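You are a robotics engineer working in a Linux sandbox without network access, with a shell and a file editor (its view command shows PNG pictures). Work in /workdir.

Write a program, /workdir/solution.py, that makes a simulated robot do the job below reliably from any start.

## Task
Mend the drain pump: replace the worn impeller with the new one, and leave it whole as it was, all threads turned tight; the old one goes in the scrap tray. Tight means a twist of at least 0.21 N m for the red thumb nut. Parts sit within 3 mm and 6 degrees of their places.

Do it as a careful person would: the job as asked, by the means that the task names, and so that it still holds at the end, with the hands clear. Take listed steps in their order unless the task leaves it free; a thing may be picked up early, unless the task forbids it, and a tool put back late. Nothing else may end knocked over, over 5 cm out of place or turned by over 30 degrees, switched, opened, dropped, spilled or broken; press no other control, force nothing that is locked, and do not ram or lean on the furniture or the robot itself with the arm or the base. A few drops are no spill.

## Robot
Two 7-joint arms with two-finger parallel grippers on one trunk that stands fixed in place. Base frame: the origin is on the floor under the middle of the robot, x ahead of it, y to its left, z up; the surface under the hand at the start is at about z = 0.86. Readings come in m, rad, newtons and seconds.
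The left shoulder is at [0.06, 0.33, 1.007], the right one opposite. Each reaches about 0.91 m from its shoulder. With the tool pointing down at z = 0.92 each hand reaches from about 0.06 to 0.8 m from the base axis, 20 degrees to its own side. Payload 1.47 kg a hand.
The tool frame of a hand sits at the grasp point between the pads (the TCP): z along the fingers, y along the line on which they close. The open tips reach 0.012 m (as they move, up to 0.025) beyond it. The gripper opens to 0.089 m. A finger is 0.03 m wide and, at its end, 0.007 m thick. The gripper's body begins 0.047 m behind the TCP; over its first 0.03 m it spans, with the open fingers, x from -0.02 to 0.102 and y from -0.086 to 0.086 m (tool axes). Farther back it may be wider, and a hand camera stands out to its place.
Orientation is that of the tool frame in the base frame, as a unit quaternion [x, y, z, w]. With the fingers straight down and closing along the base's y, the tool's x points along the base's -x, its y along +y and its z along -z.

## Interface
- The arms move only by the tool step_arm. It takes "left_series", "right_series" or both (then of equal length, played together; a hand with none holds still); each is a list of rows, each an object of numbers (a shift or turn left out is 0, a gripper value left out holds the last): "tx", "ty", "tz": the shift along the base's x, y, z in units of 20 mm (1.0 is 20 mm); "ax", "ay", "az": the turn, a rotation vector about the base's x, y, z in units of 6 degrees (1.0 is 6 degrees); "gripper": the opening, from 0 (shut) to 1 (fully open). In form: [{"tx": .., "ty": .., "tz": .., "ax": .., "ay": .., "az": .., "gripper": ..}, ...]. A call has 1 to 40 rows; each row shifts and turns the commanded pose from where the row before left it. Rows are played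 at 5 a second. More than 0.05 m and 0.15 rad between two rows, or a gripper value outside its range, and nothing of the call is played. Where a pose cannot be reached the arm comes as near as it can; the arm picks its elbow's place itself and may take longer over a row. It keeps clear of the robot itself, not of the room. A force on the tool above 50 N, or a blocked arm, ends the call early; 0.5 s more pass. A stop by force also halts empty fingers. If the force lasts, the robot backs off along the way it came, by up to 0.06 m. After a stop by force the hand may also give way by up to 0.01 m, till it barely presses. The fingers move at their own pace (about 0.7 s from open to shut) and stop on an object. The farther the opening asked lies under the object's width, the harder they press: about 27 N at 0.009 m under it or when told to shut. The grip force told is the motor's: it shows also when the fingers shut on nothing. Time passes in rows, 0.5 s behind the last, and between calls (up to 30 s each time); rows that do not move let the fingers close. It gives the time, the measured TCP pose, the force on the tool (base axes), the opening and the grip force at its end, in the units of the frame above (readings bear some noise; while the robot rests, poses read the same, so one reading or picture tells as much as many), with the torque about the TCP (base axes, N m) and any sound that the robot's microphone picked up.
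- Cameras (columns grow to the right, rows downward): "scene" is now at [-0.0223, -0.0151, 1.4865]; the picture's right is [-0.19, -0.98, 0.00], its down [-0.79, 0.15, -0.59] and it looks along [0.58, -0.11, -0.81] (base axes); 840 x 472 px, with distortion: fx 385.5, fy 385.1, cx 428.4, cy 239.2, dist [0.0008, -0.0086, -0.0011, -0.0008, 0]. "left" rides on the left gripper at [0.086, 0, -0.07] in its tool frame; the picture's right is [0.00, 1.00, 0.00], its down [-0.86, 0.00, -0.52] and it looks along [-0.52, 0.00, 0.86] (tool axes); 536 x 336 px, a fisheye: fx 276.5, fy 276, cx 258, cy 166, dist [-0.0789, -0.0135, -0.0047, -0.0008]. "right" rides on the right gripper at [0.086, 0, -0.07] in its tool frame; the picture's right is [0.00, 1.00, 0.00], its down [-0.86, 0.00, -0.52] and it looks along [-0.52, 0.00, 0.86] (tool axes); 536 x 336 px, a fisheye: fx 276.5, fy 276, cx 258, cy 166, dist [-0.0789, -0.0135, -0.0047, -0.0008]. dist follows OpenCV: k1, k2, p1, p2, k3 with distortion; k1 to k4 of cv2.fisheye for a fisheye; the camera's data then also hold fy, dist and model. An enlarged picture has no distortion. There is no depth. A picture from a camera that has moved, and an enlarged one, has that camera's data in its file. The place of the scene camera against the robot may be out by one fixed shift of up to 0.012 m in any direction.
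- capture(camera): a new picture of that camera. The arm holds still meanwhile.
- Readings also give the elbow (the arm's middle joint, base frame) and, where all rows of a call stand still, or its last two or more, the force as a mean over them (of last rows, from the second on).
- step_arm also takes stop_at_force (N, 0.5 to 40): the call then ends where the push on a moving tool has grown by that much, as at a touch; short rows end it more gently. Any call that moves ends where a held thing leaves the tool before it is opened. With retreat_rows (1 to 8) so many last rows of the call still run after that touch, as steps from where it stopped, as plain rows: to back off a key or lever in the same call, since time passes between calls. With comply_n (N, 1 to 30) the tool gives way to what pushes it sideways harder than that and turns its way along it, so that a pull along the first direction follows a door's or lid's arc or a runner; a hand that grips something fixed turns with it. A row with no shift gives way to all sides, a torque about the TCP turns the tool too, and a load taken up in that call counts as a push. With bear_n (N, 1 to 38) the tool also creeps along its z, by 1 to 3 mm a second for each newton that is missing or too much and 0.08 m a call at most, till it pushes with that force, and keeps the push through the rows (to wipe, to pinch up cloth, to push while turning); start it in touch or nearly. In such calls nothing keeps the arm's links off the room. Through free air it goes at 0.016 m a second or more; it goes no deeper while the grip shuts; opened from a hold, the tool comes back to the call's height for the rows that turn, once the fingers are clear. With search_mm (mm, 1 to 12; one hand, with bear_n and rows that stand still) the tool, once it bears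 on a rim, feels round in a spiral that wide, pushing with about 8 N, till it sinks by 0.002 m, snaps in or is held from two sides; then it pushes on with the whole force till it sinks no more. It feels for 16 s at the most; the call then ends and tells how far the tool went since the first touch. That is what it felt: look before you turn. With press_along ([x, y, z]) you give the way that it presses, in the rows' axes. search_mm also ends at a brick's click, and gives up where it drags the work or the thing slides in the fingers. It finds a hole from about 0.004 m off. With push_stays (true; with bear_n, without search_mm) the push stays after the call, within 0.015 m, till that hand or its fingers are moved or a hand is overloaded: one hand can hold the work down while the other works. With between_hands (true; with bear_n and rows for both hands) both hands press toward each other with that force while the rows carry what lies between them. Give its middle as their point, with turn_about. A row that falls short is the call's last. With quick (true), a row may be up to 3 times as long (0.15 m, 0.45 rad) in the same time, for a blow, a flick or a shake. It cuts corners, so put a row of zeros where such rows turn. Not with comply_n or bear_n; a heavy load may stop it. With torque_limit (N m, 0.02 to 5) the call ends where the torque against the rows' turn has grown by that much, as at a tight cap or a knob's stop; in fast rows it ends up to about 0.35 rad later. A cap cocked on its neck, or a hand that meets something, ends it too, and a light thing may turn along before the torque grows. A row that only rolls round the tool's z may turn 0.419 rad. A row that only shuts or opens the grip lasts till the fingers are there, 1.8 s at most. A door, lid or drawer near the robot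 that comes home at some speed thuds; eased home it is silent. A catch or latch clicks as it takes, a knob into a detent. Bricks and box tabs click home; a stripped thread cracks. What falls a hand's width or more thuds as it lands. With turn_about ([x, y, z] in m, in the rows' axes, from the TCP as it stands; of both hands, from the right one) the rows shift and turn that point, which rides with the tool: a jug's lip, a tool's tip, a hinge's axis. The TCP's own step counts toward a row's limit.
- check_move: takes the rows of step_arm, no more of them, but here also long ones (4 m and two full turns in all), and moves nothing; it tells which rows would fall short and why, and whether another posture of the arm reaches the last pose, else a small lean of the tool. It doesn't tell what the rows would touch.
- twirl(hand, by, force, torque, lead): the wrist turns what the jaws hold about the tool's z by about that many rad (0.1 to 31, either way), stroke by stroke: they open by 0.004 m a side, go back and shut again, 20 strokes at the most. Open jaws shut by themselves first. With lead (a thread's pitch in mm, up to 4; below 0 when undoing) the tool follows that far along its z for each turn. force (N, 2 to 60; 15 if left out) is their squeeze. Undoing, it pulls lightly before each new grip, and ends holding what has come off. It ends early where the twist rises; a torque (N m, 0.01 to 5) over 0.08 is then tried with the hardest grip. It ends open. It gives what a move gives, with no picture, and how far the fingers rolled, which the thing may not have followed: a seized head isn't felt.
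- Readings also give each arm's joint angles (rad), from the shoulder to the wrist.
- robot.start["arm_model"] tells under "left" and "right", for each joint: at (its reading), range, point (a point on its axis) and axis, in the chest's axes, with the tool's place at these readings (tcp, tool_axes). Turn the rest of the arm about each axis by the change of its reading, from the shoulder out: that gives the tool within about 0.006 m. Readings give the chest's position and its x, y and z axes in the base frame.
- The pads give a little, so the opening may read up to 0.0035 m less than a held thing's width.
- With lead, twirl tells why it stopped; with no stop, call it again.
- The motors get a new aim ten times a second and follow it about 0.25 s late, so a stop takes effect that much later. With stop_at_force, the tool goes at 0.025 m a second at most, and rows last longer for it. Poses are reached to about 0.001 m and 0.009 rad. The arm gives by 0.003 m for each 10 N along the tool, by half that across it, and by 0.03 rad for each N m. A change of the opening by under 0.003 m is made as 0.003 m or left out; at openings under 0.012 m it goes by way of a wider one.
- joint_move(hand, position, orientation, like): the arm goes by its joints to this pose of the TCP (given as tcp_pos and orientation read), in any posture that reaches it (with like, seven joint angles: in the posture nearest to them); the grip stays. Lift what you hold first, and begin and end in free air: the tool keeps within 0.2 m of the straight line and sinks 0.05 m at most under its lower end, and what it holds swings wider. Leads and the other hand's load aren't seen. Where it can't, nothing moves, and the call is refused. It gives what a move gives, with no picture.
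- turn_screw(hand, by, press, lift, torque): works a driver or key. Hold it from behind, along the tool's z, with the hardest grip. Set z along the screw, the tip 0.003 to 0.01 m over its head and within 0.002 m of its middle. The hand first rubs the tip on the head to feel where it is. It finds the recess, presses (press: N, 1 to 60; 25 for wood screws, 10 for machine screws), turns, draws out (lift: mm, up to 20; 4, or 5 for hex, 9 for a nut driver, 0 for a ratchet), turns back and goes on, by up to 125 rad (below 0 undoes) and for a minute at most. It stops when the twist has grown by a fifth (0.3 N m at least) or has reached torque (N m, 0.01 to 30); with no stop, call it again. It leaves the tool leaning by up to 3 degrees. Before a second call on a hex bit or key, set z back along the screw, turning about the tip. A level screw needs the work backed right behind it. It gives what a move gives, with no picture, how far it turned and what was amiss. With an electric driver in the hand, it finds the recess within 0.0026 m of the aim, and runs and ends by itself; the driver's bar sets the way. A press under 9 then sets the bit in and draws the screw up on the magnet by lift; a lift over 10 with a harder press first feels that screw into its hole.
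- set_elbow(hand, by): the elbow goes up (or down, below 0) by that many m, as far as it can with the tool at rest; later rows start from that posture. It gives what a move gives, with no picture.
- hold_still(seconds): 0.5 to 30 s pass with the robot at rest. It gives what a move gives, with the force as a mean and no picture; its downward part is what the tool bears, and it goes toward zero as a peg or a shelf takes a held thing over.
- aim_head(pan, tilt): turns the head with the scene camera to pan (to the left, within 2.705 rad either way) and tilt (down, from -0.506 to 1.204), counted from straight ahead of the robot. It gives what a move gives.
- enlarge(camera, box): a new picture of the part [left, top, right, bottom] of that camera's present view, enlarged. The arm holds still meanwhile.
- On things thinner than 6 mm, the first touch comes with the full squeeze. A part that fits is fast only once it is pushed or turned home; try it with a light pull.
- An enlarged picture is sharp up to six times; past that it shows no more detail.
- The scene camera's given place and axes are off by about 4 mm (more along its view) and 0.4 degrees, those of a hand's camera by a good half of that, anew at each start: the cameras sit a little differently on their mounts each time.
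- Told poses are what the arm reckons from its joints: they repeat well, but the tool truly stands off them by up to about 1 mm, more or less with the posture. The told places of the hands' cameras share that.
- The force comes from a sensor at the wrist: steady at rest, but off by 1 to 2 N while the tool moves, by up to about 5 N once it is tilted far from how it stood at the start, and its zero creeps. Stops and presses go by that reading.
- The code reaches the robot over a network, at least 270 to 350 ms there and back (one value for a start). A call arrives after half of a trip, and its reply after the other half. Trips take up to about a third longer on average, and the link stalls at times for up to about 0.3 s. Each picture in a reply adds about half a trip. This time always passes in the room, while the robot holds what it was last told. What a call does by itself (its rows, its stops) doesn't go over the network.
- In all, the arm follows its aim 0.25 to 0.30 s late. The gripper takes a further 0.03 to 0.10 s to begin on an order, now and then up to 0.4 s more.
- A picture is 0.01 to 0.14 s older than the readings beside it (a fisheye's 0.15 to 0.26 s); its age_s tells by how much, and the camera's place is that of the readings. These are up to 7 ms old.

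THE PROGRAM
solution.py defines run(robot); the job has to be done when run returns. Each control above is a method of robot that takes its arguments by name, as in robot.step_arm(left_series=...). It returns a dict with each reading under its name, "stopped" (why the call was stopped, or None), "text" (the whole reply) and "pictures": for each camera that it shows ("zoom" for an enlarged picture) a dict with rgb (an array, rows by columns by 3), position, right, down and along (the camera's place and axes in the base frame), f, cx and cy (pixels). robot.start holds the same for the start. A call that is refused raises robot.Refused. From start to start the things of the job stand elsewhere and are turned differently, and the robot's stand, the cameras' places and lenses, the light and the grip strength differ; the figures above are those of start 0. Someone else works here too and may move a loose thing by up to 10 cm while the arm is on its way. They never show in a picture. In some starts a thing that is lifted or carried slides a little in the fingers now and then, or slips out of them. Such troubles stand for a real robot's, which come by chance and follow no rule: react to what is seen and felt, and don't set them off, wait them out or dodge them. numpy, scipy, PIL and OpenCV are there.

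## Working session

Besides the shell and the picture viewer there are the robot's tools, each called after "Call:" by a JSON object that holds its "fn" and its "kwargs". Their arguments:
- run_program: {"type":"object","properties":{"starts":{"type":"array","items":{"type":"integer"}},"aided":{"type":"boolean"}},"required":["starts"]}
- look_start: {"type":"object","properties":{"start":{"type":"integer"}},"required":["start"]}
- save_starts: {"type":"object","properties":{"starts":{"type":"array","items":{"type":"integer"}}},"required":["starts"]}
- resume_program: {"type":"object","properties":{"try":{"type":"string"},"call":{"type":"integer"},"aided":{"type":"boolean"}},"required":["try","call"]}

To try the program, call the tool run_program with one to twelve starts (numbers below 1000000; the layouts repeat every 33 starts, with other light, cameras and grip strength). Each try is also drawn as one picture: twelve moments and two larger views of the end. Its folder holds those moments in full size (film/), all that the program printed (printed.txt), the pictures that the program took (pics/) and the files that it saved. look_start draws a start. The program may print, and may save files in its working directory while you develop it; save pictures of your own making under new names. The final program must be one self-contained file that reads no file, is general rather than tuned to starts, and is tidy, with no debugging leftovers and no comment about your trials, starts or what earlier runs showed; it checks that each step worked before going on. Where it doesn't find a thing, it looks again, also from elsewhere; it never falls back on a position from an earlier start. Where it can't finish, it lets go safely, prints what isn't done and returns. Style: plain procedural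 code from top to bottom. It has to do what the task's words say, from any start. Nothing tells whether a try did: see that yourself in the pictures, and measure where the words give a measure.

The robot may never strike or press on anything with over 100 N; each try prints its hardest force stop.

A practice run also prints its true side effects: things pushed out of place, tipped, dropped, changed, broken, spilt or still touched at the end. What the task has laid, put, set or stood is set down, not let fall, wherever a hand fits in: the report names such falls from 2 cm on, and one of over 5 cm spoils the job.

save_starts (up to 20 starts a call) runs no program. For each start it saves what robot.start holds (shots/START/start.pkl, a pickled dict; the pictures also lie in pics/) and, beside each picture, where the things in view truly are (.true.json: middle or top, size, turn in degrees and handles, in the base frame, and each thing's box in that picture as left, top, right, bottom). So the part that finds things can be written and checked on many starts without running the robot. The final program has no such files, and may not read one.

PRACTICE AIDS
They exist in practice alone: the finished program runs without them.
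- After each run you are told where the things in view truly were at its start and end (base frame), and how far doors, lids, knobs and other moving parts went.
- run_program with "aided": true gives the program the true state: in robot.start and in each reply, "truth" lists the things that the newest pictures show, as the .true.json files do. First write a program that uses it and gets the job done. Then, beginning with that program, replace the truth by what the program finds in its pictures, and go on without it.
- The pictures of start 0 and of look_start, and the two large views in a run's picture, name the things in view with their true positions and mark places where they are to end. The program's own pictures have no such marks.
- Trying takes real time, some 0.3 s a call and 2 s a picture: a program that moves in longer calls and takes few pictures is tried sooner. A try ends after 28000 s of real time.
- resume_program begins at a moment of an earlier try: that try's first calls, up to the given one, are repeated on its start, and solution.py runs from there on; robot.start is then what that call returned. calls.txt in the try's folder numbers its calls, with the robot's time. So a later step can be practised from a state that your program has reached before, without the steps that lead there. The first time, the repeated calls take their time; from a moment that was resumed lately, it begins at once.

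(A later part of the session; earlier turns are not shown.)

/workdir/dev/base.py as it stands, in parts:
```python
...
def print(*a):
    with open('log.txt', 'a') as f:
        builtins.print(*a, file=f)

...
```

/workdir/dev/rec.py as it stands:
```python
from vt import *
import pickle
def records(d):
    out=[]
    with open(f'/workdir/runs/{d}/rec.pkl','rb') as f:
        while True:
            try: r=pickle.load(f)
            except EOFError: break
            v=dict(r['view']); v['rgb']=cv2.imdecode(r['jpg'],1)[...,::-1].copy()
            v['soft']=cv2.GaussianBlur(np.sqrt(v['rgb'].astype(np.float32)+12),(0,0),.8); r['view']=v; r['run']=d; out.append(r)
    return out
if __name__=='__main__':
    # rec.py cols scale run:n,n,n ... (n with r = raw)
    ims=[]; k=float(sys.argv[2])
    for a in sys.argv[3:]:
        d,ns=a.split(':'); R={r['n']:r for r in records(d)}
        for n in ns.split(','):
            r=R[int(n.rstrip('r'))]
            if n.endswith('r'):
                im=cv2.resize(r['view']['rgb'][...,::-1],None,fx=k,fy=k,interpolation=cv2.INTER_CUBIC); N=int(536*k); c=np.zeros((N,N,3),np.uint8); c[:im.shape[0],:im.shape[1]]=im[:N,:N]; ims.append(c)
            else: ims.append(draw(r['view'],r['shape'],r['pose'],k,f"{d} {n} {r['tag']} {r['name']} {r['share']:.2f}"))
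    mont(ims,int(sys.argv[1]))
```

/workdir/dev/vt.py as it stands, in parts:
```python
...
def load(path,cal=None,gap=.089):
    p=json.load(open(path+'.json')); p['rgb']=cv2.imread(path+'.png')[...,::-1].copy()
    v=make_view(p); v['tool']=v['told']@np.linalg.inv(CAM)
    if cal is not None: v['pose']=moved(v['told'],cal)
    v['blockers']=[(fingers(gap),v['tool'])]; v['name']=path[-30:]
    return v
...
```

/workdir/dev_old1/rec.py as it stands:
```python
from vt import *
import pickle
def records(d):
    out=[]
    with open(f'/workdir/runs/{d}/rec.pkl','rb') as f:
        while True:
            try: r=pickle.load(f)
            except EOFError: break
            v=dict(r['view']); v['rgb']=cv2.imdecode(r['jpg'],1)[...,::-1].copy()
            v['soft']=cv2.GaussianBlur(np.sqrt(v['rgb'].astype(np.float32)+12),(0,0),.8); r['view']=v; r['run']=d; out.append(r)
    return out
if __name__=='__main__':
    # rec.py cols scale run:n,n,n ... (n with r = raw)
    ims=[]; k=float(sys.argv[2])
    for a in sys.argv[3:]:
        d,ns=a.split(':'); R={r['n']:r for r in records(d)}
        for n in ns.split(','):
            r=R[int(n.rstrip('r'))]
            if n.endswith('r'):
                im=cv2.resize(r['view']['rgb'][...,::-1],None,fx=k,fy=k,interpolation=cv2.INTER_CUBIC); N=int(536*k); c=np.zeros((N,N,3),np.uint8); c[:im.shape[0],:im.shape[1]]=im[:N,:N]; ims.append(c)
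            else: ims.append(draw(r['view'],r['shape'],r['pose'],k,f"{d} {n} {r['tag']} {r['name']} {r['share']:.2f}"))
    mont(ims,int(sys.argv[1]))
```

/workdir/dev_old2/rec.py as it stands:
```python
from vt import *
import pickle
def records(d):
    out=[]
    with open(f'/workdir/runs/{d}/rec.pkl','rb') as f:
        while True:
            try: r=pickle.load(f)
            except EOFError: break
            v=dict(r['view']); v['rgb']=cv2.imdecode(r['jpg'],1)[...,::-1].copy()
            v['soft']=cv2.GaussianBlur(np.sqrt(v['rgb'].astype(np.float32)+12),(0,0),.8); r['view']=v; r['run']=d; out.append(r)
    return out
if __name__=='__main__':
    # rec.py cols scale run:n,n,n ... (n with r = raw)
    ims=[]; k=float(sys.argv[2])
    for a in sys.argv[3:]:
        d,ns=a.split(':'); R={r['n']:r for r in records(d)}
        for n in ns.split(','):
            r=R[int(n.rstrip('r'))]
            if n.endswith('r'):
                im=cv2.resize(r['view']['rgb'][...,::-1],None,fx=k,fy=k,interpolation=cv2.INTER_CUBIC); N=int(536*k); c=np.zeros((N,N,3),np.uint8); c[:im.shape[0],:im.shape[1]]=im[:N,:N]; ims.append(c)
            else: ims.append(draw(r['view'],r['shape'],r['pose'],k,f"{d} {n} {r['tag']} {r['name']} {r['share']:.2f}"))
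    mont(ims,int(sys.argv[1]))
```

```bash
cd /workdir && awk '/step 3/,0' runs/028_start115/log.txt | head -70 | cut -c1-230
```

```text
===== step 3 take off the cover calls=202 t=436.4 wall=896
  [203] t=440 r n=15 p=[399.7, -120.3, 1075.7] yaw=51.2 e=[0.7, 1.6, 0.7] F=[-0.4, -0.3, 0.5] T=[0.06, -0.05, 0.0] g=43.5  
  <16> glance pump share=0.44 at=[405.3, -114.8, 859.9] yaw=-39.2 tilt=0.0 err=[0.3, -0.8, -0.1] dyaw=-0.2 truetilt=0
  [205] t=443 r n=4 p=[380.2, -130.3, 1140.9] yaw=32.0 e=[0.3, -0.3, 0.9] F=[0.0, 0.2, 0.0] T=[-0.02, 0.01, 0.0] g=43.5  
  <17> scan pump share=0.58 at=[409.1, -109.3, 862.3] yaw=-31.5 tilt=0.1 err=[4.2, 4.8, 2.3] dyaw=7.5 truetilt=0
  [207] t=454 r n=20 p=[414.6, -99.5, 1073.8] yaw=-121.2 e=[0.3, 1.2, -1.2] F=[-0.3, -0.2, 0.4] T=[0.04, -0.03, -0.01] g=43.5  
  <18> glance pump share=0.55 at=[405.5, -114.4, 860.0] yaw=140.7 tilt=0.1 err=[0.5, -0.3, 0.0] dyaw=-0.3 truetilt=0
  [209] t=460 r n=20 p=[383.7, -123.7, 1139.8] yaw=32.4 e=[-0.1, 1.6, -0.2] F=[-0.2, -0.2, 0.3] T=[0.04, -0.01, -0.01] g=43.5  
  <19> scan pump share=0.45 at=[409.6, -109.3, 859.7] yaw=147.5 tilt=0.1 err=[4.6, 4.8, -0.3] dyaw=6.5 truetilt=0
  [211] t=470 r n=14 p=[434.6, -125.3, 1139.3] yaw=147.0 e=[0.4, 0.4, -0.7] F=[0.2, -0.3, 0.0] T=[0.06, 0.03, -0.01] g=43.5  
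  <20> scan pump share=0.58 at=[409.3, -109.6, 861.6] yaw=147.9 tilt=0.1 err=[4.3, 4.4, 1.6] dyaw=6.9 truetilt=0
  [213] t=482 r n=34 p=[414.4, -102.5, 1075.1] yaw=-122.1 e=[-0.2, -1.4, 0.1] F=[0.0, -0.1, 0.4] T=[0.02, 0.01, -0.01] g=43.5  
  <21> glance pump share=0.56 at=[405.5, -114.5, 860.2] yaw=140.7 tilt=0.1 err=[0.5, -0.4, 0.2] dyaw=-0.3 truetilt=0
  <22> inspect cover share=0.35 at=[405.4, -114.5, 948.8] yaw=140.8 tilt=0.1 err=[9.1, 12.7, 7.8] dyaw=-8.2 truetilt=3
  [215] t=492 r n=38 p=[414.6, -116.8, 1074.5] yaw=173.7 e=[-0.9, -1.3, -0.5] F=[-0.5, -0.3, 0.1] T=[0.05, -0.07, 0.0] g=43.5  
  <23> glance pump share=0.51 at=[405.4, -114.5, 859.9] yaw=140.6 tilt=0.0 err=[0.5, -0.5, -0.1] dyaw=-0.4 truetilt=0
  [217] t=498 r n=19 p=[380.6, -131.1, 1140.2] yaw=31.7 e=[0.5, -0.8, 0.2] F=[-0.1, 0.0, 0.4] T=[0.01, -0.01, -0.01] g=43.5  
  <24> scan pump share=0.60 at=[409.0, -109.5, 862.5] yaw=148.4 tilt=0.1 err=[4.0, 4.7, 2.5] dyaw=7.4 truetilt=0
  [219] t=509 r n=19 p=[417.9, -109.7, 1075.2] yaw=-179.0 e=[-1.1, -0.5, 0.2] F=[0.0, -0.2, 0.6] T=[0.04, 0.0, -0.01] g=43.5  
  <25> glance pump share=0.51 at=[405.4, -114.4, 860.3] yaw=140.8 tilt=0.1 err=[0.5, -0.3, 0.3] dyaw=-0.2 truetilt=0
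  [221] t=514 r n=19 p=[383.9, -125.7, 1140.6] yaw=31.9 e=[0.3, -0.2, 0.6] F=[-0.3, -0.2, 0.4] T=[0.05, -0.03, -0.01] g=43.5  
  <26> scan pump share=0.49 at=[409.3, -109.4, 861.5] yaw=148.4 tilt=0.1 err=[4.4, 4.7, 1.5] dyaw=7.4 truetilt=0
  [223] t=524 r n=14 p=[434.4, -125.9, 1140.4] yaw=147.2 e=[0.3, -0.0, 0.4] F=[-0.5, -0.1, 0.5] T=[0.04, -0.07, -0.01] g=43.5  
  <27> scan pump share=0.59 at=[409.2, -109.7, 861.6] yaw=148.0 tilt=0.1 err=[4.2, 4.4, 1.6] dyaw=7.0 truetilt=0
  [225] t=531 r n=6 p=[419.8, -109.7, 1075.3] yaw=-179.2 e=[0.6, -0.2, 0.3] F=[-0.2, -0.3, 0.3] T=[0.05, -0.01, -0.01] g=43.5  
  <28> glance pump share=0.49 at=[405.4, -114.3, 860.5] yaw=140.7 tilt=0.1 err=[0.5, -0.3, 0.5] dyaw=-0.3 truetilt=0
  [227] t=536 r n=19 p=[383.2, -125.4, 1140.9] yaw=32.2 e=[-0.6, 0.3, 0.9] F=[0.0, -0.4, 0.6] T=[0.07, 0.01, -0.02] g=43.5  
  <29> scan pump share=0.51 at=[409.4, -109.5, 862.2] yaw=148.4 tilt=0.1 err=[4.5, 4.6, 2.2] dyaw=7.4 truetilt=0
  [229] t=547 r n=14 p=[434.3, -125.1, 1140.5] yaw=146.8 e=[-0.0, 1.0, 0.5] F=[-0.3, 0.0, 0.4] T=[0.02, -0.03, -0.01] g=43.5  
  <30> scan pump share=0.60 at=[409.0, -109.8, 861.7] yaw=147.9 tilt=0.1 err=[4.1, 4.2, 1.7] dyaw=6.9 truetilt=0
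  [231] t=553 r n=6 p=[418.4, -109.2, 1074.8] yaw=-179.5 e=[-0.6, 0.5, -0.2] F=[-0.2, -0.1, 0.5] T=[0.03, -0.02, -0.01] g=43.5  
  <31> glance pump share=0.50 at=[405.3, -114.5, 860.4] yaw=140.8 tilt=0.1 err=[0.4, -0.5, 0.4] dyaw=-0.2 truetilt=0
  [233] t=559 r n=19 p=[384.5, -125.7, 1140.9] yaw=32.3 e=[0.8, 0.1, 0.9] F=[-0.4, -0.2, 0.4] T=[0.05, -0.04, -0.01] g=43.5  
  <32> scan pump share=0.52 at=[409.3, -109.3, 861.8] yaw=148.5 tilt=0.1 err=[4.4, 4.8, 1.8] dyaw=7.5 truetilt=0
  [235] t=569 r n=14 p=[434.5, -125.9, 1141.0] yaw=147.2 e=[0.4, 0.4, 1.0] F=[0.0, -0.5, 0.4] T=[0.08, 0.01, -0.02] g=43.5  
  <33> scan pump share=0.58 at=[409.1, -109.4, 861.4] yaw=148.1 tilt=0.1 err=[4.1, 4.7, 1.4] dyaw=7.1 truetilt=0
!!!!! TROUBLE take off the cover the pump is not where it seems to be ['remove:1447', 'take_out:1206', 'inspect:1031', 'find:1024']
  [237] t=574 r n=2 p=[434.3, -125.8, 1140.9] yaw=147.0 e=[-0.2, 0.1, -0.1] F=[0.2, -0.2, 0.2] T=[0.05, 0.05, -0.02] g=39.5  
  [238] t=576 r n=1 p=[434.3, -125.8, 1140.8] yaw=147.0 e=[-0.2, 0.1, -0.2] F=[0.0, -0.4, 0.4] T=[0.06, 0.01, -0.01] g=39.5 {'stop_at_force': 12} 
  [239] t=583 r n=34 p=[414.8, -99.4, 1076.2] yaw=-122.1 e=[0.4, 1.5, 1.2] F=[-0.1, -0.3, 0.5] T=[0.06, 0.0, -0.02] g=43.5  
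  <34> glance pump share=0.54 at=[405.3, -114.2, 860.0] yaw=140.7 tilt=0.1 err=[0.3, -0.2, 0.0] dyaw=-0.3 truetilt=0
  [241] t=589 r n=20 p=[384.8, -123.6, 1140.4] yaw=32.5 e=[1.1, 1.9, 0.4] F=[-0.2, -0.3, 0.4] T=[0.05, -0.02, -0.02] g=43.5  
  <35> scan pump share=0.46 at=[409.3, -109.4, 861.1] yaw=148.1 tilt=0.1 err=[4.4, 4.7, 1.1] dyaw=7.1 truetilt=0
  [243] t=599 r n=14 p=[434.4, -125.3, 1140.2] yaw=146.8 e=[0.2, 0.5, 0.2] F=[-0.2, -0.1, 0.2] T=[0.01, -0.01, -0.02] g=43.5  
  <36> scan pump share=0.59 at=[409.2, -109.6, 861.6] yaw=148.0 tilt=0.1 err=[4.3, 4.4, 1.6] dyaw=7.0 truetilt=0
  [245] t=611 r n=34 p=[414.3, -102.3, 1075.0] yaw=-122.3 e=[-0.2, -1.2, 0.0] F=[-0.3, 0.1, 0.7] T=[-0.01, -0.02, -0.02] g=43.5  
  <37> glance pump share=0.55 at=[405.3, -114.4, 859.9] yaw=140.7 tilt=0.1 err=[0.3, -0.3, -0.1] dyaw=-0.3 truetilt=0
  [247] t=617 r n=20 p=[384.2, -127.2, 1139.4] yaw=32.3 e=[0.4, -1.6, -0.6] F=[0.1, -0.2, 0.5] T=[0.04, 0.02, -0.01] g=43.5  
  <38> scan pump share=0.53 at=[409.4, -109.3, 862.1] yaw=148.6 tilt=0.1 err=[4.5, 4.8, 2.1] dyaw=7.6 truetilt=0
  [249] t=627 r n=14 p=[435.1, -126.9, 1139.8] yaw=146.9 e=[0.8, -0.9, -0.2] F=[-0.2, -0.1, 0.4] T=[0.03, -0.01, -0.01] g=43.5  
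  <39> scan pump share=0.59 at=[409.1, -109.6, 861.6] yaw=148.0 tilt=0.1 err=[4.1, 4.4, 1.6] dyaw=7.0 truetilt=0
  [251] t=639 r n=34 p=[415.0, -100.4, 1075.8] yaw=-122.3 e=[0.6, 0.7, 0.8] F=[-0.3, -0.1, 0.7] T=[0.02, -0.04, -0.01] g=43.5  
  <40> glance pump share=0.55 at=[405.3, -114.6, 859.7] yaw=140.7 tilt=0.1 err=[0.3, -0.5, -0.3] dyaw=-0.3 truetilt=0
  <41> inspect cover share=0.35 at=[405.4, -114.6, 939.4] yaw=140.7 tilt=0.1 err=[9.0, 12.5, -1.6] dyaw=-8.3 truetilt=3
  [253] t=648 r n=38 p=[415.6, -114.8, 1075.0] yaw=173.5 e=[0.4, 0.8, -0.0] F=[0.1, -0.1, 0.7] T=[0.03, 0.03, -0.02] g=43.5  
  <42> glance pump share=0.52 at=[405.4, -114.4, 860.0] yaw=140.8 tilt=0.1 err=[0.5, -0.4, -0.0] dyaw=-0.2 truetilt=0
  [255] t=654 r n=19 p=[379.2, -129.4, 1140.3] yaw=32.0 e=[-0.7, 1.0, 0.3] F=[0.0, -0.4, 0.6] T=[0.07, 0.0, -0.01] g=43.5  
  <43> scan pump share=0.60 at=[409.3, -109.7, 862.3] yaw=148.5 tilt=0.1 err=[4.3, 4.4, 2.3] dyaw=7.5 truetilt=0
  [257] t=665 r n=19 p=[418.9, -109.3, 1074.6] yaw=-179.0 e=[-0.4, 0.1, -0.4] F=[-0.1, -0.5, 0.6] T=[0.09, -0.01, -0.01] g=43.5  
  <44> glance pump share=0.50 at=[405.4, -114.2, 860.2] yaw=140.8 tilt=0.1 err=[0.5, -0.2, 0.2] dyaw=-0.2 truetilt=0
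  [259] t=671 r n=19 p=[382.6, -125.1, 1140.5] yaw=32.4 e=[-1.3, 0.6, 0.5] F=[-0.1, -0.2, 0.5] T=[0.04, 0.0, -0.01] g=43.5  
  <45> scan pump share=0.49 at=[409.4, -109.5, 861.8] yaw=148.2 tilt=0.1 err=[4.5, 4.6, 1.8] dyaw=7.2 truetilt=0
  [261] t=681 r n=14 p=[434.4, -126.8, 1140.5] yaw=146.9 e=[0.0, -0.7, 0.5] F=[-0.2, 0.0, 0.6] T=[0.01, -0.02, -0.02] g=43.5  
  <46> scan pump share=0.58 at=[408.9, -109.7, 861.6] yaw=147.9 tilt=0.1 err=[3.9, 4.4, 1.6] dyaw=6.9 truetilt=0
  [263] t=687 r n=6 p=[418.9, -110.1, 1075.0] yaw=-179.5 e=[0.0, -0.6, -0.0] F=[0.0, -0.1, 0.5] T=[0.03, 0.01, -0.01] g=43.5  
  <47> glance pump share=0.49 at=[405.3, -114.5, 860.1] yaw=140.8 tilt=0.1 err=[0.4, -0.5, 0.1] dyaw=-0.2 truetilt=0
  [265] t=692 r n=19 p=[383.3, -126.0, 1140.2] yaw=32.2 e=[-0.2, -0.3, 0.2] F=[0.3, 0.0, 0.6] T=[0.01, 0.06, -0.02] g=43.5  
  <48> scan pump share=0.49 at=[409.6, -109.4, 861.8] yaw=148.2 tilt=0.1 err=[4.7, 4.7, 1.8] dyaw=7.2 truetilt=0
  [267] t=703 r n=14 p=[433.8, -125.9, 1140.5] yaw=146.9 e=[-0.2, 0.2, 0.5] F=[0.0, 0.3, 0.7] T=[-0.04, 0.02, -0.01] g=43.5  
  <49> scan pump share=0.60 at=[409.1, -109.5, 861.6] yaw=147.9 tilt=0.1 err=[4.2, 4.5, 1.6] dyaw=6.9 truetilt=0
```

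```bash
cd /workdir && awk '/step 2/,/step 3/' runs/028_start115/log.txt | tail -32 | cut -c1-230; awk '/step 10/,0' runs/028_start107/log.txt | head -60 | cut -c1-230
```

```text
  [174] t=384 r n=5 p=[446.0, -147.9, 1019.4] yaw=3.0 e=[-0.5, -0.4, 0.0] F=[-0.7, -2.7, 0.3] T=[0.0, 0.0, -0.04] g=27.6  
  [175] t=386 r n=5 p=[446.9, -147.6, 1019.2] yaw=-54.9 e=[0.4, -0.1, 0.1] F=[0.0, -0.4, 0.0] T=[0.07, 0.0, 0.0] g=37.6  
  [176] t=388 r n=5 p=[445.7, -147.8, 1019.0] yaw=2.7 e=[-1.0, -0.3, -0.3] F=[-3.7, -2.5, 1.3] T=[0.07, -0.02, -0.03] g=27.6  
  [177] t=391 r n=5 p=[445.7, -147.1, 1019.2] yaw=-54.8 e=[-0.8, 0.4, -0.1] F=[-0.2, -0.1, 0.4] T=[0.03, -0.02, -0.01] g=38.4  
  [178] t=392 r n=1 p=[446.8, -147.1, 1019.1] yaw=-54.6 e=[0.3, 0.4, -0.2] F=[-0.5, -0.2, 0.4] T=[0.04, -0.07, -0.01] g=38.4  
  [179] t=394 r n=5 p=[446.0, -147.8, 1019.3] yaw=2.5 e=[-0.7, -0.6, -0.0] F=[-0.1, -0.7, 0.1] T=[0.07, 0.01, 0.0] g=27.2  
  [180] t=396 r n=5 p=[446.4, -147.7, 1019.6] yaw=-55.1 e=[-0.1, -0.2, 0.2] F=[0.0, 0.1, -0.2] T=[0.01, 0.0, -0.01] g=38.4  
  [181] t=398 r n=5 p=[446.4, -147.8, 1019.8] yaw=2.3 e=[-0.0, -0.2, 0.1] F=[-0.1, -0.1, 0.5] T=[0.04, 0.01, -0.01] g=27.2  
  [182] t=400 r n=5 p=[446.5, -147.3, 1019.8] yaw=-55.1 e=[-0.0, 0.2, 0.2] F=[-0.3, -0.1, 0.6] T=[0.02, -0.05, -0.01] g=38.0  
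  [183] t=402 r n=5 p=[446.4, -148.0, 1020.0] yaw=2.6 e=[-0.1, -0.6, 0.1] F=[-0.4, -0.6, 0.7] T=[0.08, -0.03, -0.04] g=27.2  
  [184] t=404 r n=5 p=[446.4, -147.9, 1019.9] yaw=-54.9 e=[-0.1, -0.4, 0.2] F=[-0.7, -0.1, 0.1] T=[0.03, -0.09, -0.01] g=38.0  
  [185] t=406 r n=5 p=[446.7, -148.0, 1020.1] yaw=2.5 e=[0.3, -0.3, 0.1] F=[0.0, -0.2, 0.6] T=[0.07, 0.0, -0.01] g=27.2  
  [186] t=408 r n=2 p=[446.7, -148.0, 1020.1] yaw=2.5 e=[0.3, -0.3, -1.1] F=[0.3, 0.0, -2.3] T=[0.07, -0.02, -0.02] g=27.2  
  [187] t=410 r n=5 p=[446.5, -147.2, 1019.8] yaw=-54.9 e=[-0.0, 0.3, -0.1] F=[-0.4, -0.2, 0.3] T=[0.04, -0.05, 0.0] g=38.4  
  [188] t=412 r n=5 p=[446.1, -147.6, 1020.1] yaw=2.6 e=[-0.4, -0.3, 0.1] F=[-0.5, -0.1, 0.4] T=[0.02, -0.03, -0.01] g=27.6  
  [189] t=413 r n=2 p=[446.4, -147.8, 1022.0] yaw=2.4 e=[-0.1, -0.5, 0.8] F=[-0.2, -0.1, 0.4] T=[0.01, 0.01, -0.01] g=27.6  
  [190] t=414 r n=2 p=[446.3, -147.8, 1023.0] yaw=2.4 e=[-0.2, -0.5, 0.6] F=[-0.1, 0.0, -0.3] T=[0.01, -0.01, -0.01] g=27.6  
  [191] t=416 r n=2 p=[446.3, -147.9, 1022.9] yaw=2.4 e=[-0.2, -0.6, 0.5] F=[-0.1, -0.1, 0.2] T=[0.03, -0.01, -0.01] g=27.6  
  [192] t=418 r n=9 p=[446.5, -147.8, 1048.8] yaw=2.4 e=[-0.0, -0.5, 0.4] F=[0.0, -0.2, 0.1] T=[0.03, 0.01, -0.01] g=27.6 {'stop_at_force': 7} 
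  [193] t=420 r n=3 p=[446.4, -146.9, 1090.4] yaw=2.4 e=[-0.1, 0.4, 0.4] F=[-0.3, -0.1, 0.2] T=[0.03, -0.05, -0.01] g=27.6  
spots 0.009 0 {'cover': [0.324, 0.02], 'strainer': [0.468, -0.028], 'worn impeller': [0.532, 0.004], 'second nut': [0.3, -0.188]}
  [194] t=424 r n=15 p=[299.3, -188.2, 1090.3] yaw=120.4 e=[-0.7, -0.2, 0.3] F=[-0.4, -0.1, 0.3] T=[0.04, -0.05, -0.01] g=27.6  
bare 0.074 0.044 0.028
  [196] t=427 r n=6 p=[300.4, -187.9, 927.1] yaw=120.9 e=[0.4, 0.1, 0.1] F=[-0.1, -0.5, 0.4] T=[0.08, 0.0, -0.01] g=27.6  
  <15> hold second nut share=1.00 at=[299.8, -187.5, 900.5] yaw=118.5 tilt=0.3 err=[-0.3, 0.5, 0.5] dyaw=18.5 truetilt=0
  [198] t=430 r n=7 p=[300.1, -187.9, 892.8] yaw=120.9 e=[-0.0, 0.8, 0.3] F=[-0.1, -0.3, 0.3] T=[0.06, -0.01, 0.0] g=27.6 {'stop_at_force': 4} 
  [199] t=432 r n=15 p=[300.9, -187.8, 887.1] yaw=120.4 e=[0.0, 0.0, 0.0] F=[0.0, -0.5, 0.5] T=[0.1, 0.0, 0.0] g=27.6 {'stop_at_force': 3} stopped in row 10 (right hand): the force on the tool change
set down second nut [ 0.3007 -0.1872  0.8606]
  [200] t=434 r n=2 p=[300.8, -187.8, 887.0] yaw=120.4 e=[-0.1, -0.0, -0.1] F=[-0.1, -0.3, 0.1] T=[0.05, -0.01, 0.0] g=38.4  
  [201] t=435 r n=3 p=[298.3, -189.3, 915.7] yaw=120.4 e=[-2.6, -1.5, -1.4] F=[-3.3, -2.0, -1.4] T=[0.05, -0.03, -0.03] g=37.6  
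  [202] t=436 r n=1 p=[300.4, -188.3, 916.9] yaw=120.3 e=[-0.5, -0.5, -0.2] F=[-2.3, -2.2, -1.4] T=[0.1, -0.01, -0.05] g=37.6  
===== step 3 take off the cover calls=202 t=436.4 wall=896
===== step 10 screw on the second nut calls=383 t=832.7 wall=1475
  [384] t=839 r n=22 p=[349.1, -35.4, 1090.0] yaw=135.8 e=[0.3, 0.0, 0.0] F=[-0.6, 1.2, 0.7] T=[-0.15, -0.09, 0.02] g=37.9  
  <59> glance second nut share=0.84 at=[349.2, -35.9, 860.4] yaw=40.5 tilt=0.0 err=[0.2, 0.1, 0.4] dyaw=118.5 truetilt=0
  [386] t=841 r n=4 p=[349.1, -36.2, 932.7] yaw=135.7 e=[-0.1, -0.3, 0.7] F=[-0.7, 1.1, 1.2] T=[-0.15, -0.12, 0.02] g=37.9  
  <60> glance second nut share=0.97 at=[349.2, -35.6, 860.3] yaw=40.5 tilt=0.0 err=[0.2, 0.4, 0.3] dyaw=118.5 truetilt=0
  [388] t=843 r n=1 p=[349.0, -35.7, 911.3] yaw=135.1 e=[-0.2, -0.1, 0.3] F=[-0.5, 0.7, 0.5] T=[-0.09, -0.08, 0.01] g=37.9  
  [389] t=845 r n=5 p=[349.8, -35.4, 886.9] yaw=135.6 e=[0.6, 0.2, -0.1] F=[-0.9, 0.7, 0.9] T=[-0.09, -0.15, 0.02] g=37.9 {'stop_at_force': 6} 
  [390] t=846 r n=1 p=[349.8, -35.5, 886.9] yaw=135.6 e=[0.6, 0.1, -0.1] F=[-0.8, 0.8, 0.7] T=[-0.1, -0.13, 0.01] g=37.9  
  [391] t=848 r n=2 p=[349.8, -35.4, 886.9] yaw=135.6 e=[0.2, 0.2, -0.0] F=[-0.8, 0.9, 0.9] T=[-0.12, -0.13, 0.02] g=28.1  
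  [392] t=849 r n=3 p=[349.2, -35.9, 907.1] yaw=135.6 e=[-0.4, -0.3, 0.2] F=[-0.8, 0.6, 0.7] T=[-0.08, -0.13, 0.01] g=28.1  
  [393] t=854 r n=17 p=[397.7, -177.8, 1090.1] yaw=54.9 e=[-0.9, 0.0, 0.1] F=[-0.5, 0.9, 0.7] T=[-0.13, -0.07, 0.01] g=28.1  
  <61> glance pump share=0.50 at=[446.8, -109.1, 860.1] yaw=-131.3 tilt=0.2 err=[1.6, 0.8, 0.1] dyaw=-6.3 truetilt=0
  [395] t=856 r n=4 p=[420.6, -123.6, 1140.2] yaw=29.9 e=[0.2, 0.6, 0.2] F=[-0.4, 0.6, 0.6] T=[-0.07, -0.08, 0.01] g=28.1  
  <62> scan pump share=0.77 at=[446.5, -109.7, 859.5] yaw=-125.0 tilt=0.1 err=[1.4, 0.3, -0.5] dyaw=-0.0 truetilt=0
  [397] t=862 r n=4 p=[459.7, -91.1, 1089.9] yaw=55.0 e=[-0.1, 0.4, -0.1] F=[-0.5, 1.0, 0.7] T=[-0.13, -0.09, 0.01] g=28.1  
  <63> glance pump share=0.74 at=[446.6, -109.5, 859.8] yaw=54.9 tilt=0.1 err=[1.5, 0.6, -0.2] dyaw=-0.1 truetilt=0
  <64> hold second nut share=1.00 at=[459.8, -91.1, 1063.4] yaw=-39.8 tilt=0.5 err=[0.9, 0.9, 0.4] dyaw=118.2 truetilt=0
  [400] t=868 r n=18 p=[476.8, -66.9, 1038.1] yaw=55.4 e=[0.2, -0.5, -0.7] F=[-0.5, 1.1, 0.7] T=[-0.15, -0.09, 0.02] g=28.1 {'stop_at_force': 5} 
  [401] t=869 r n=1 p=[476.8, -66.8, 1038.2] yaw=55.4 e=[0.2, -0.4, -0.6] F=[-0.6, 1.2, 0.7] T=[-0.16, -0.1, 0.02] g=28.1  
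  [402] t=870 r n=1 p=[476.7, -66.6, 1039.2] yaw=55.4 e=[0.1, -0.2, 0.4] F=[-0.7, 1.0, 0.9] T=[-0.14, -0.11, 0.02] g=28.1  
  [403] t=872 r n=13 p=[476.7, -66.5, 1030.2] yaw=55.4 e=[0.0, 0.0, 0.0] F=[-0.9, 1.0, 1.2] T=[-0.16, -0.14, 0.02] g=27.6 {'stop_at_force': 4} stopped in row 8 (right hand): the force on the tool changed
lowered second nut 0 16.4
  [404] t=878 r n=3 p=[475.8, -67.0, 1030.1] yaw=54.8 e=[0.0, 0.0, 0.0] F=[-0.3, 1.3, 1.2] T=[-0.16, -0.12, 0.01] g=27.6 {'bear_n': 8, 'search_mm': 4} stopped in row 3 (right hand): it sank and bears again, or i
searched second nut 0 16.3
  [405] t=880 r n=2 p=[475.5, -67.0, 1039.0] yaw=54.8 e=[-0.3, 0.0, 0.2] F=[-0.7, 1.1, 0.3] T=[-0.15, -0.11, 0.01] g=27.6  
  [406] t=881 r n=3 p=[459.1, -91.3, 1089.1] yaw=55.3 e=[-0.4, -0.2, -0.9] F=[-0.8, 1.2, 0.5] T=[-0.17, -0.13, 0.01] g=27.6  
  <65> glance pump share=0.74 at=[446.6, -109.5, 859.9] yaw=54.9 tilt=0.0 err=[1.6, 0.5, -0.1] dyaw=-0.1 truetilt=0
  <66> hold second nut share=1.00 at=[459.4, -90.5, 1063.3] yaw=-39.8 tilt=0.3 err=[0.4, 0.5, 1.3] dyaw=118.2 truetilt=0
  [409] t=887 r n=18 p=[476.6, -66.9, 1038.5] yaw=55.2 e=[0.1, -0.2, -0.0] F=[-0.7, 1.1, 1.1] T=[-0.14, -0.11, 0.02] g=27.6 {'stop_at_force': 5} 
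  [410] t=890 r n=13 p=[477.0, -66.8, 1030.0] yaw=55.2 e=[0.0, 0.0, 0.0] F=[-0.7, 0.8, 1.5] T=[-0.12, -0.09, 0.02] g=27.6 {'stop_at_force': 4} stopped in row 8 (right hand): the force on the tool changed
lowered second nut 1 16.5
  [411] t=896 r n=3 p=[475.8, -67.2, 1030.3] yaw=55.3 e=[0.0, 0.0, 0.0] F=[-0.2, 1.4, 0.6] T=[-0.16, -0.13, 0.01] g=27.6 {'bear_n': 8, 'search_mm': 4} stopped in row 3 (right hand): it sank and bears again, or i
searched second nut 1 16.8
  [412] t=897 r n=2 p=[475.4, -66.9, 1038.9] yaw=55.4 e=[-0.4, 0.3, 0.4] F=[-0.8, 1.0, 0.7] T=[-0.12, -0.13, 0.01] g=27.6  
  [413] t=898 r n=3 p=[459.1, -92.4, 1089.5] yaw=55.4 e=[-0.3, -1.1, -0.5] F=[-0.6, 1.2, 0.7] T=[-0.16, -0.09, 0.02] g=27.6  
  <67> glance pump share=0.70 at=[446.6, -109.2, 859.9] yaw=54.8 tilt=0.0 err=[1.6, 0.8, -0.1] dyaw=-0.2 truetilt=0
  <68> hold second nut share=1.00 at=[459.3, -91.5, 1063.2] yaw=-39.7 tilt=0.8 err=[0.3, 0.6, 1.2] dyaw=118.3 truetilt=1
  [416] t=904 r n=18 p=[477.4, -66.8, 1037.9] yaw=55.0 e=[0.8, -0.3, -0.6] F=[-0.7, 1.1, 0.7] T=[-0.14, -0.11, 0.02] g=27.6 {'stop_at_force': 5} 
  [417] t=906 r n=1 p=[476.1, -65.6, 1038.1] yaw=55.0 e=[-0.5, 0.9, -0.4] F=[-0.8, 1.1, 1.0] T=[-0.15, -0.13, 0.02] g=27.6  
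  [418] t=906 r n=1 p=[477.2, -66.8, 1038.1] yaw=55.5 e=[0.6, -0.3, -0.4] F=[-0.8, 0.9, 0.8] T=[-0.11, -0.13, 0.02] g=27.6  
  [419] t=908 r n=1 p=[476.1, -66.9, 1039.0] yaw=55.5 e=[-0.5, -0.4, 0.5] F=[-0.8, 0.9, 0.8] T=[-0.12, -0.13, 0.02] g=27.6  
  [420] t=909 r n=1 p=[475.9, -66.8, 1038.7] yaw=55.0 e=[-0.7, -0.3, 0.2] F=[-0.8, 1.0, 0.6] T=[-0.13, -0.12, 0.01] g=27.6  
  [421] t=911 r n=13 p=[476.7, -66.4, 1030.1] yaw=55.0 e=[0.0, 0.0, 0.0] F=[-0.5, 0.7, 1.4] T=[-0.11, -0.07, 0.02] g=27.6 {'stop_at_force': 4} stopped in row 7 (right hand): the force on the tool changed
lowered second nut 2 16.6
  [422] t=917 r n=3 p=[475.6, -67.3, 1030.1] yaw=55.3 e=[0.0, 0.0, 0.0] F=[-0.4, 1.0, 1.5] T=[-0.13, -0.09, 0.02] g=27.6 {'bear_n': 8, 'search_mm': 4} stopped in row 3 (right hand): it sank and bears again, or i
searched second nut 2 16.6
  [423] t=918 r n=2 p=[475.4, -66.7, 1039.0] yaw=55.3 e=[-0.2, 0.6, 0.5] F=[-0.7, 1.1, 0.7] T=[-0.14, -0.11, 0.01] g=27.6  
  [424] t=920 r n=3 p=[459.4, -91.5, 1089.3] yaw=55.3 e=[-0.1, -0.4, -0.7] F=[-0.7, 1.4, 0.8] T=[-0.2, -0.1, 0.02] g=27.6  
  <69> glance pump share=0.75 at=[446.7, -109.2, 860.2] yaw=54.9 tilt=0.0 err=[1.6, 0.8, 0.2] dyaw=-0.1 truetilt=0
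  <70> hold second nut share=1.00 at=[459.6, -91.1, 1063.9] yaw=-39.8 tilt=0.6 err=[0.6, 1.0, 0.9] dyaw=118.2 truetilt=1
  [427] t=926 r n=18 p=[476.1, -65.9, 1038.4] yaw=55.4 e=[-0.4, 0.5, -0.0] F=[-0.7, 1.2, 0.8] T=[-0.16, -0.11, 0.02] g=27.6 {'stop_at_force': 5} 
  [428] t=927 r n=1 p=[476.2, -65.8, 1038.8] yaw=55.4 e=[-0.3, 0.6, 0.4] F=[-0.5, 1.2, 0.6] T=[-0.16, -0.08, 0.02] g=27.6  
  [429] t=928 r n=1 p=[476.2, -67.3, 1038.7] yaw=55.3 e=[-0.3, -0.9, 0.3] F=[-0.6, 1.1, 0.7] T=[-0.15, -0.1, 0.01] g=27.6  
  [430] t=929 r n=1 p=[477.1, -65.8, 1038.8] yaw=55.4 e=[0.6, 0.6, 0.4] F=[-0.8, 1.0, 0.8] T=[-0.13, -0.13, 0.02] g=27.6  
  [431] t=930 r n=1 p=[476.3, -67.1, 1038.8] yaw=54.9 e=[-0.2, -0.7, 0.4] F=[-0.8, 1.1, 0.8] T=[-0.15, -0.12, 0.02] g=27.6  
  [432] t=932 r n=13 p=[476.6, -66.7, 1030.1] yaw=54.9 e=[0.0, 0.0, 0.0] F=[-0.8, 1.3, 1.5] T=[-0.18, -0.13, 0.02] g=27.6 {'stop_at_force': 4} stopped in row 7 (right hand): the force on the tool changed
lowered second nut 3 16.7
  [433] t=939 r n=3 p=[476.3, -66.3, 1030.1] yaw=55.0 e=[0.0, 0.0, 0.0] F=[0.1, 2.0, 1.2] T=[-0.18, -0.11, 0.02] g=27.6 {'bear_n': 8, 'search_mm': 4} stopped in row 3 (right hand): it sank and bears again, or i
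searched second nut 3 16.7
  [434] t=941 r n=2 p=[475.9, -66.4, 1038.6] yaw=55.0 e=[-0.4, -0.1, 0.2] F=[-0.6, 1.3, 1.1] T=[-0.18, -0.1, 0.01] g=27.6  
```

```bash
cd /workdir/dev && python rec.py 3 1.1 028_start115:16r,16 028_start107:61,62 028_start105:59 028_start123:61; ls /workdir/runs/028_start115/ /workdir/runs/028_start115/film
```

```text
/workdir/runs/028_start115/:
calls.txt
film
film.png
log.txt
pics
printed.txt
rec.pkl
solution.py
state0.pkl
state1.pkl
state2.pkl
state3.pkl

/workdir/runs/028_start115/film:
00_0s.png
01_39s.png
02_77s.png
03_115s.png
04_168s.png
05_236s.png
06_365s.png
07_509s.png
08_681s.png
09_809s.png
10_952s.png
11_1061s.png
```

View /workdir/tmp/a.png

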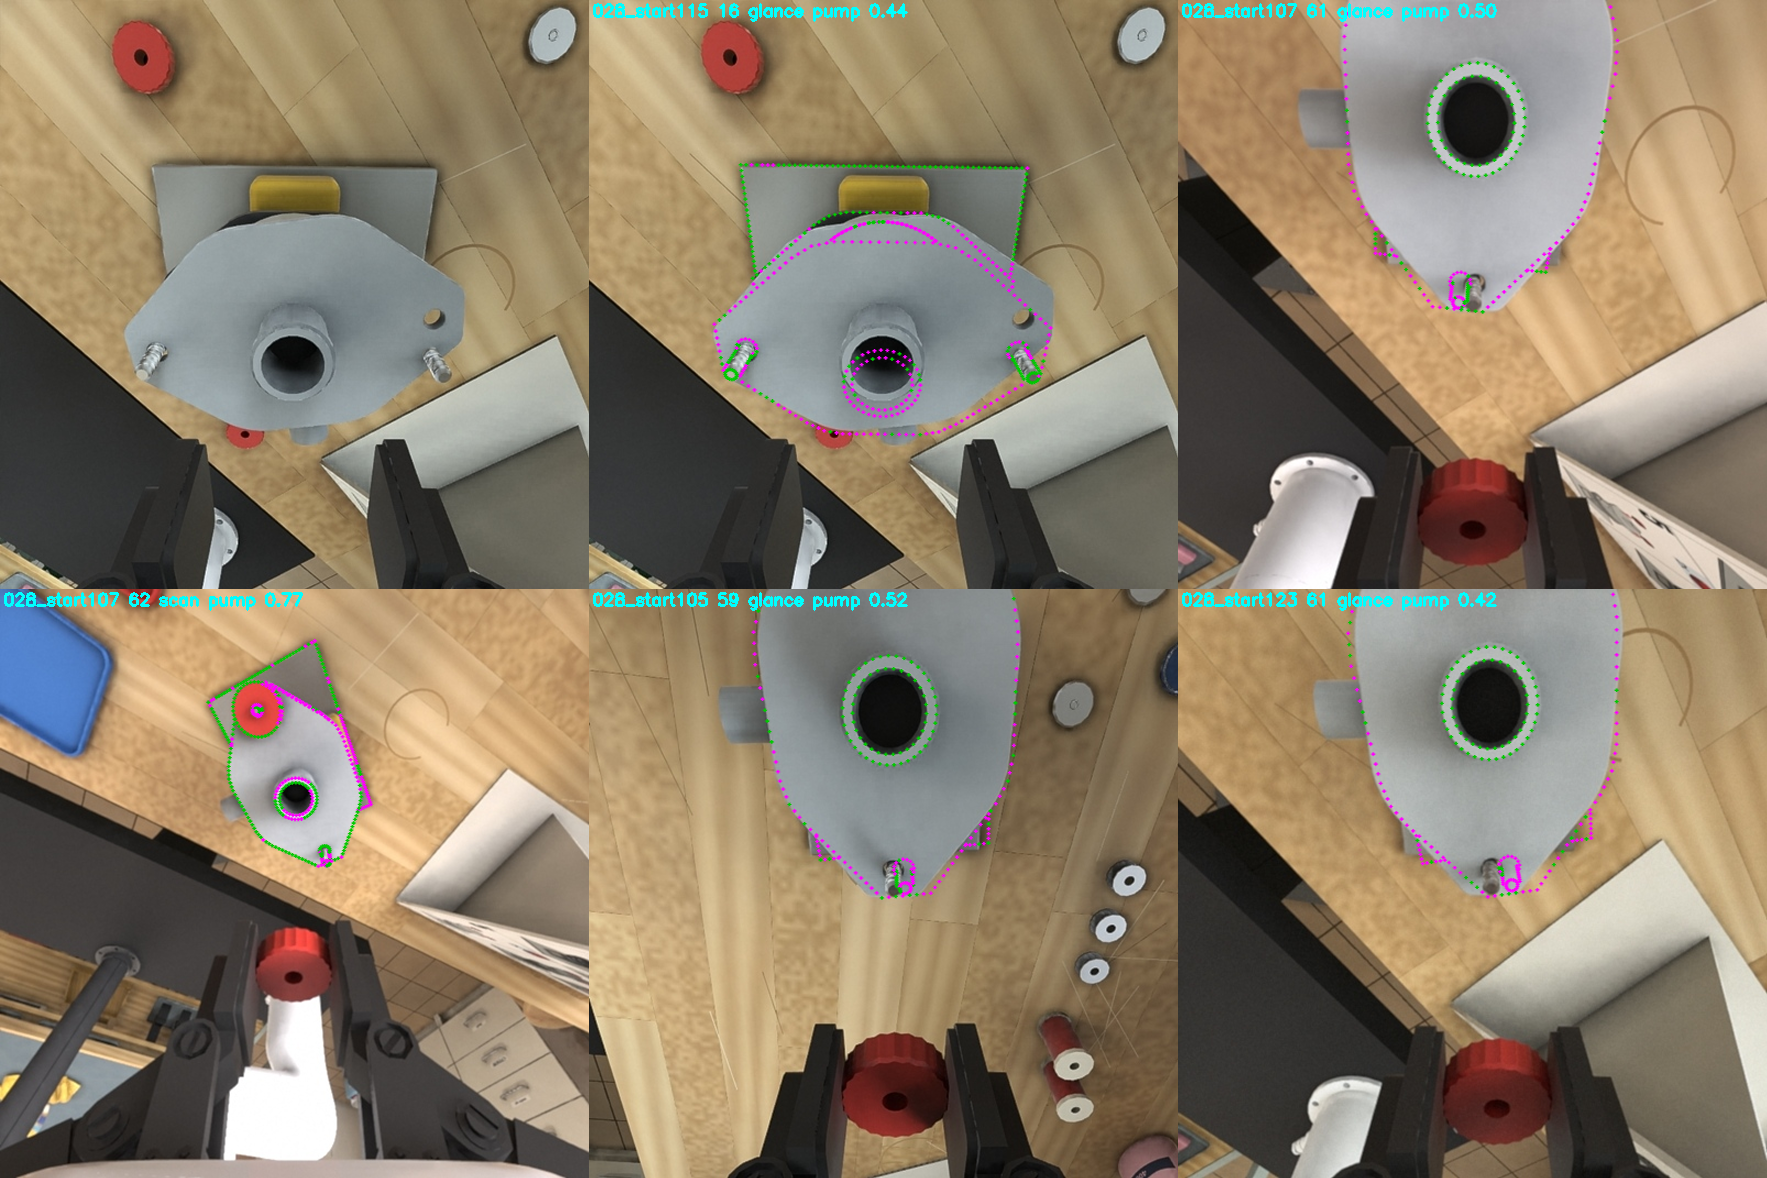

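```bash
cd /workdir/dev && python - <<'E'
from rec import *
import os
# list events: a thing's true place jumps between consecutive records while not held
for d in sorted(glob.glob('/workdir/runs/02[678]*'))+sorted(glob.glob('/workdir/runs/019*')):
    run=os.path.basename(d)
    if not os.path.exists(d+'/rec.pkl'): continue
    prev=None
    with open(d+'/rec.pkl','rb') as f:
        while True:
            try: r=pickle.load(f)
            except EOFError: break
            if prev is not None:
                for t in r['truth']:
                    if t['name'] not in('pump cover','lint strainer','red thumb nut','new impeller','worn impeller','scrap tray','drain pump motor','spares dish') or t.get('centre') is None: continue
                    old=[o for o in prev['truth'] if o['name']==t['name']]
                    if t['name']=='red thumb nut' and len(old)<2 and not(len(old)==1 and r['name']==prev['name'] and 'nut' in r['name']): continue
                    if not old: continue
                    o=min(old,key=lambda o:np.linalg.norm(np.array(o['centre'])-t['centre'])); dd=np.array(t['centre'])-o['centre']
                    if np.linalg.norm(dd[:2])>0.015 and abs(dd[2])<0.006 and (t['centre'][2]<0.91 or 'motor' in t['name']): print(run,r['n'],r['tag'],r['name'],'|',t['name'],np.round(o['centre'],3),np.round(dd*1000),round(np.linalg.norm(dd)*1000),o['yaw'],t['yaw'])
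            prev=r
E
awk '/step 9/,/step 10/' /workdir/runs/028_start118/log.txt | head -24 | cut -c1-200
```

```text
026_start35 35 glance new impeller | new impeller [0.434 0.018 0.873] [-21.  54.   0.] 58 172.0 172.0
026_start57 35 glance new impeller | new impeller [0.371 0.141 0.873] [-31. -19.   0.] 36 71.0 71.0
027_start78 26 glance worn impeller | worn impeller [0.381 0.156 0.873] [78. 11.  0.] 79 -119.0 -112.0
028_start100 43 glance strainer | lint strainer [0.469 0.093 0.883] [ 92. -12.   0.] 93 -89.0 -89.0
028_start104 21 hold strainer | pump cover [ 0.563 -0.171  0.898] [ 31. -64.   0.] 71 -52.0 -52.0
028_start108 38 glance strainer | pump cover [ 0.491 -0.049  0.898] [-8. 69.  0.] 69 -57.0 -56.0
028_start118 54 glance first nut | red thumb nut [0.492 0.06  0.868] [-46.  83.   0.] 95 170.0 172.0
===== step 9 screw on the first nut calls=322 t=680.5 wall=1200
  [323] t=684 r n=5 p=[491.1, 61.3, 1089.7] yaw=22.1 e=[-1.1, 0.6, -0.3] F=[-0.1, -0.2, -0.2] T=[0.04, 0.01, 0.01] g=38.4  
  <52> glance first nut share=1.00 at=[492.2, 60.7, 860.2] yaw=-114.3 tilt=0.0 err=[0.2, 0.7, 0.2] dyaw=75.7 truetilt=0
  [325] t=686 r n=4 p=[492.1, 61.2, 932.9] yaw=22.1 e=[-0.1, 0.5, 0.9] F=[-0.4, -0.2, 0.2] T=[0.04, -0.03, 0.03] g=38.4  
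  <53> glance first nut share=1.00 at=[492.6, 60.6, 860.1] yaw=-114.3 tilt=0.0 err=[0.6, 0.6, 0.1] dyaw=75.7 truetilt=0
  [327] t=688 r n=1 p=[492.9, 60.5, 910.8] yaw=22.1 e=[0.3, -0.1, -0.2] F=[0.0, -0.3, 0.0] T=[0.06, 0.02, 0.02] g=38.4  
  [328] t=690 r n=5 p=[493.2, 60.4, 886.3] yaw=22.1 e=[0.6, -0.2, -0.7] F=[0.1, -0.4, -0.1] T=[0.06, 0.02, 0.02] g=38.4 {'stop_at_force': 6} 
  [329] t=691 r n=1 p=[493.3, 60.4, 886.7] yaw=22.1 e=[0.7, -0.2, -0.3] F=[0.1, -0.4, 0.0] T=[0.08, 0.03, 0.01] g=38.4  
  [330] t=692 r n=1 p=[492.4, 60.1, 887.0] yaw=22.1 e=[-0.2, -0.5, 0.0] F=[0.0, -0.2, 0.1] T=[0.04, 0.01, 0.03] g=38.4  
  [331] t=694 r n=2 p=[492.3, 60.3, 886.9] yaw=22.1 e=[-0.2, 0.0, -0.1] F=[-0.1, -0.1, 0.1] T=[0.02, 0.01, 0.02] g=17.1  
!!!!! TROUBLE screw on the first nut the fingers missed the first nut ['screw_on:1372', 'pick_up:1156', 'close_on:1136']
  [332] t=695 r n=2 p=[492.3, 60.2, 886.9] yaw=22.1 e=[0.0, -0.1, 0.0] F=[-0.1, -0.2, 0.2] T=[0.03, 0.01, 0.02] g=40.3  
  [333] t=704 r n=14 p=[492.3, 60.3, 1090.8] yaw=22.1 e=[0.0, 0.0, 0.8] F=[-0.1, -0.3, 0.1] T=[0.06, 0.0, 0.01] g=40.3 {'stop_at_force': 12} 
  [334] t=705 r n=1 p=[492.2, 60.4, 1090.6] yaw=22.1 e=[-0.4, -0.2, 0.6] F=[-0.2, -0.3, 0.0] T=[0.05, -0.01, 0.01] g=37.2  
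  <54> glance first nut share=0.00 at=[0.0, 0.0, 0.0] yaw=0.0 tilt=0.0 err=[-404.0, 21.0, -860.0] dyaw=107.0 truetilt=0
  [336] t=707 r n=3 p=[470.5, 40.6, 1138.9] yaw=41.9 e=[0.2, 0.1, -1.1] F=[0.0, -0.6, 0.0] T=[0.09, 0.02, 0.02] g=37.2  
  <55> scan first nut share=0.92 at=[445.3, 143.4, 856.9] yaw=-114.3 tilt=0.0 err=[-0.7, 0.4, -3.1] dyaw=73.7 truetilt=0
  [338] t=710 r n=3 p=[445.1, 143.3, 1089.9] yaw=22.3 e=[-0.2, -0.1, -0.1] F=[0.0, -0.4, 0.2] T=[0.05, 0.01, 0.01] g=37.2  
  <56> glance first nut share=1.00 at=[446.1, 142.8, 860.2] yaw=-114.3 tilt=0.0 err=[0.1, -0.2, 0.2] dyaw=73.7 truetilt=0
  [340] t=713 r n=4 p=[446.0, 143.3, 931.9] yaw=22.3 e=[-0.1, 0.5, -0.1] F=[0.0, -0.3, 0.5] T=[0.05, 0.01, 0.03] g=37.2  
  <57> glance first nut share=0.99 at=[446.2, 142.9, 860.2] yaw=-114.3 tilt=0.0 err=[0.2, -0.1, 0.2] dyaw=73.7 truetilt=0
  [342] t=715 r n=1 p=[446.7, 142.8, 911.6] yaw=22.3 e=[0.5, -0.1, 0.6] F=[-0.1, -0.5, 0.1] T=[0.07, 0.0, 0.01] g=37.2  
  [343] t=717 r n=5 p=[445.6, 143.1, 887.2] yaw=22.3 e=[-0.6, 0.2, 0.2] F=[0.1, -0.2, 0.5] T=[0.04, 0.03, 0.01] g=37.2 {'stop_at_force': 6} 
  [344] t=718 r n=1 p=[445.7, 142.8, 887.2] yaw=22.3 e=[-0.5, -0.1, 0.2] F=[0.2, -0.4, 0.5] T=[0.06, 0.05, 0.01] g=37.2  
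```

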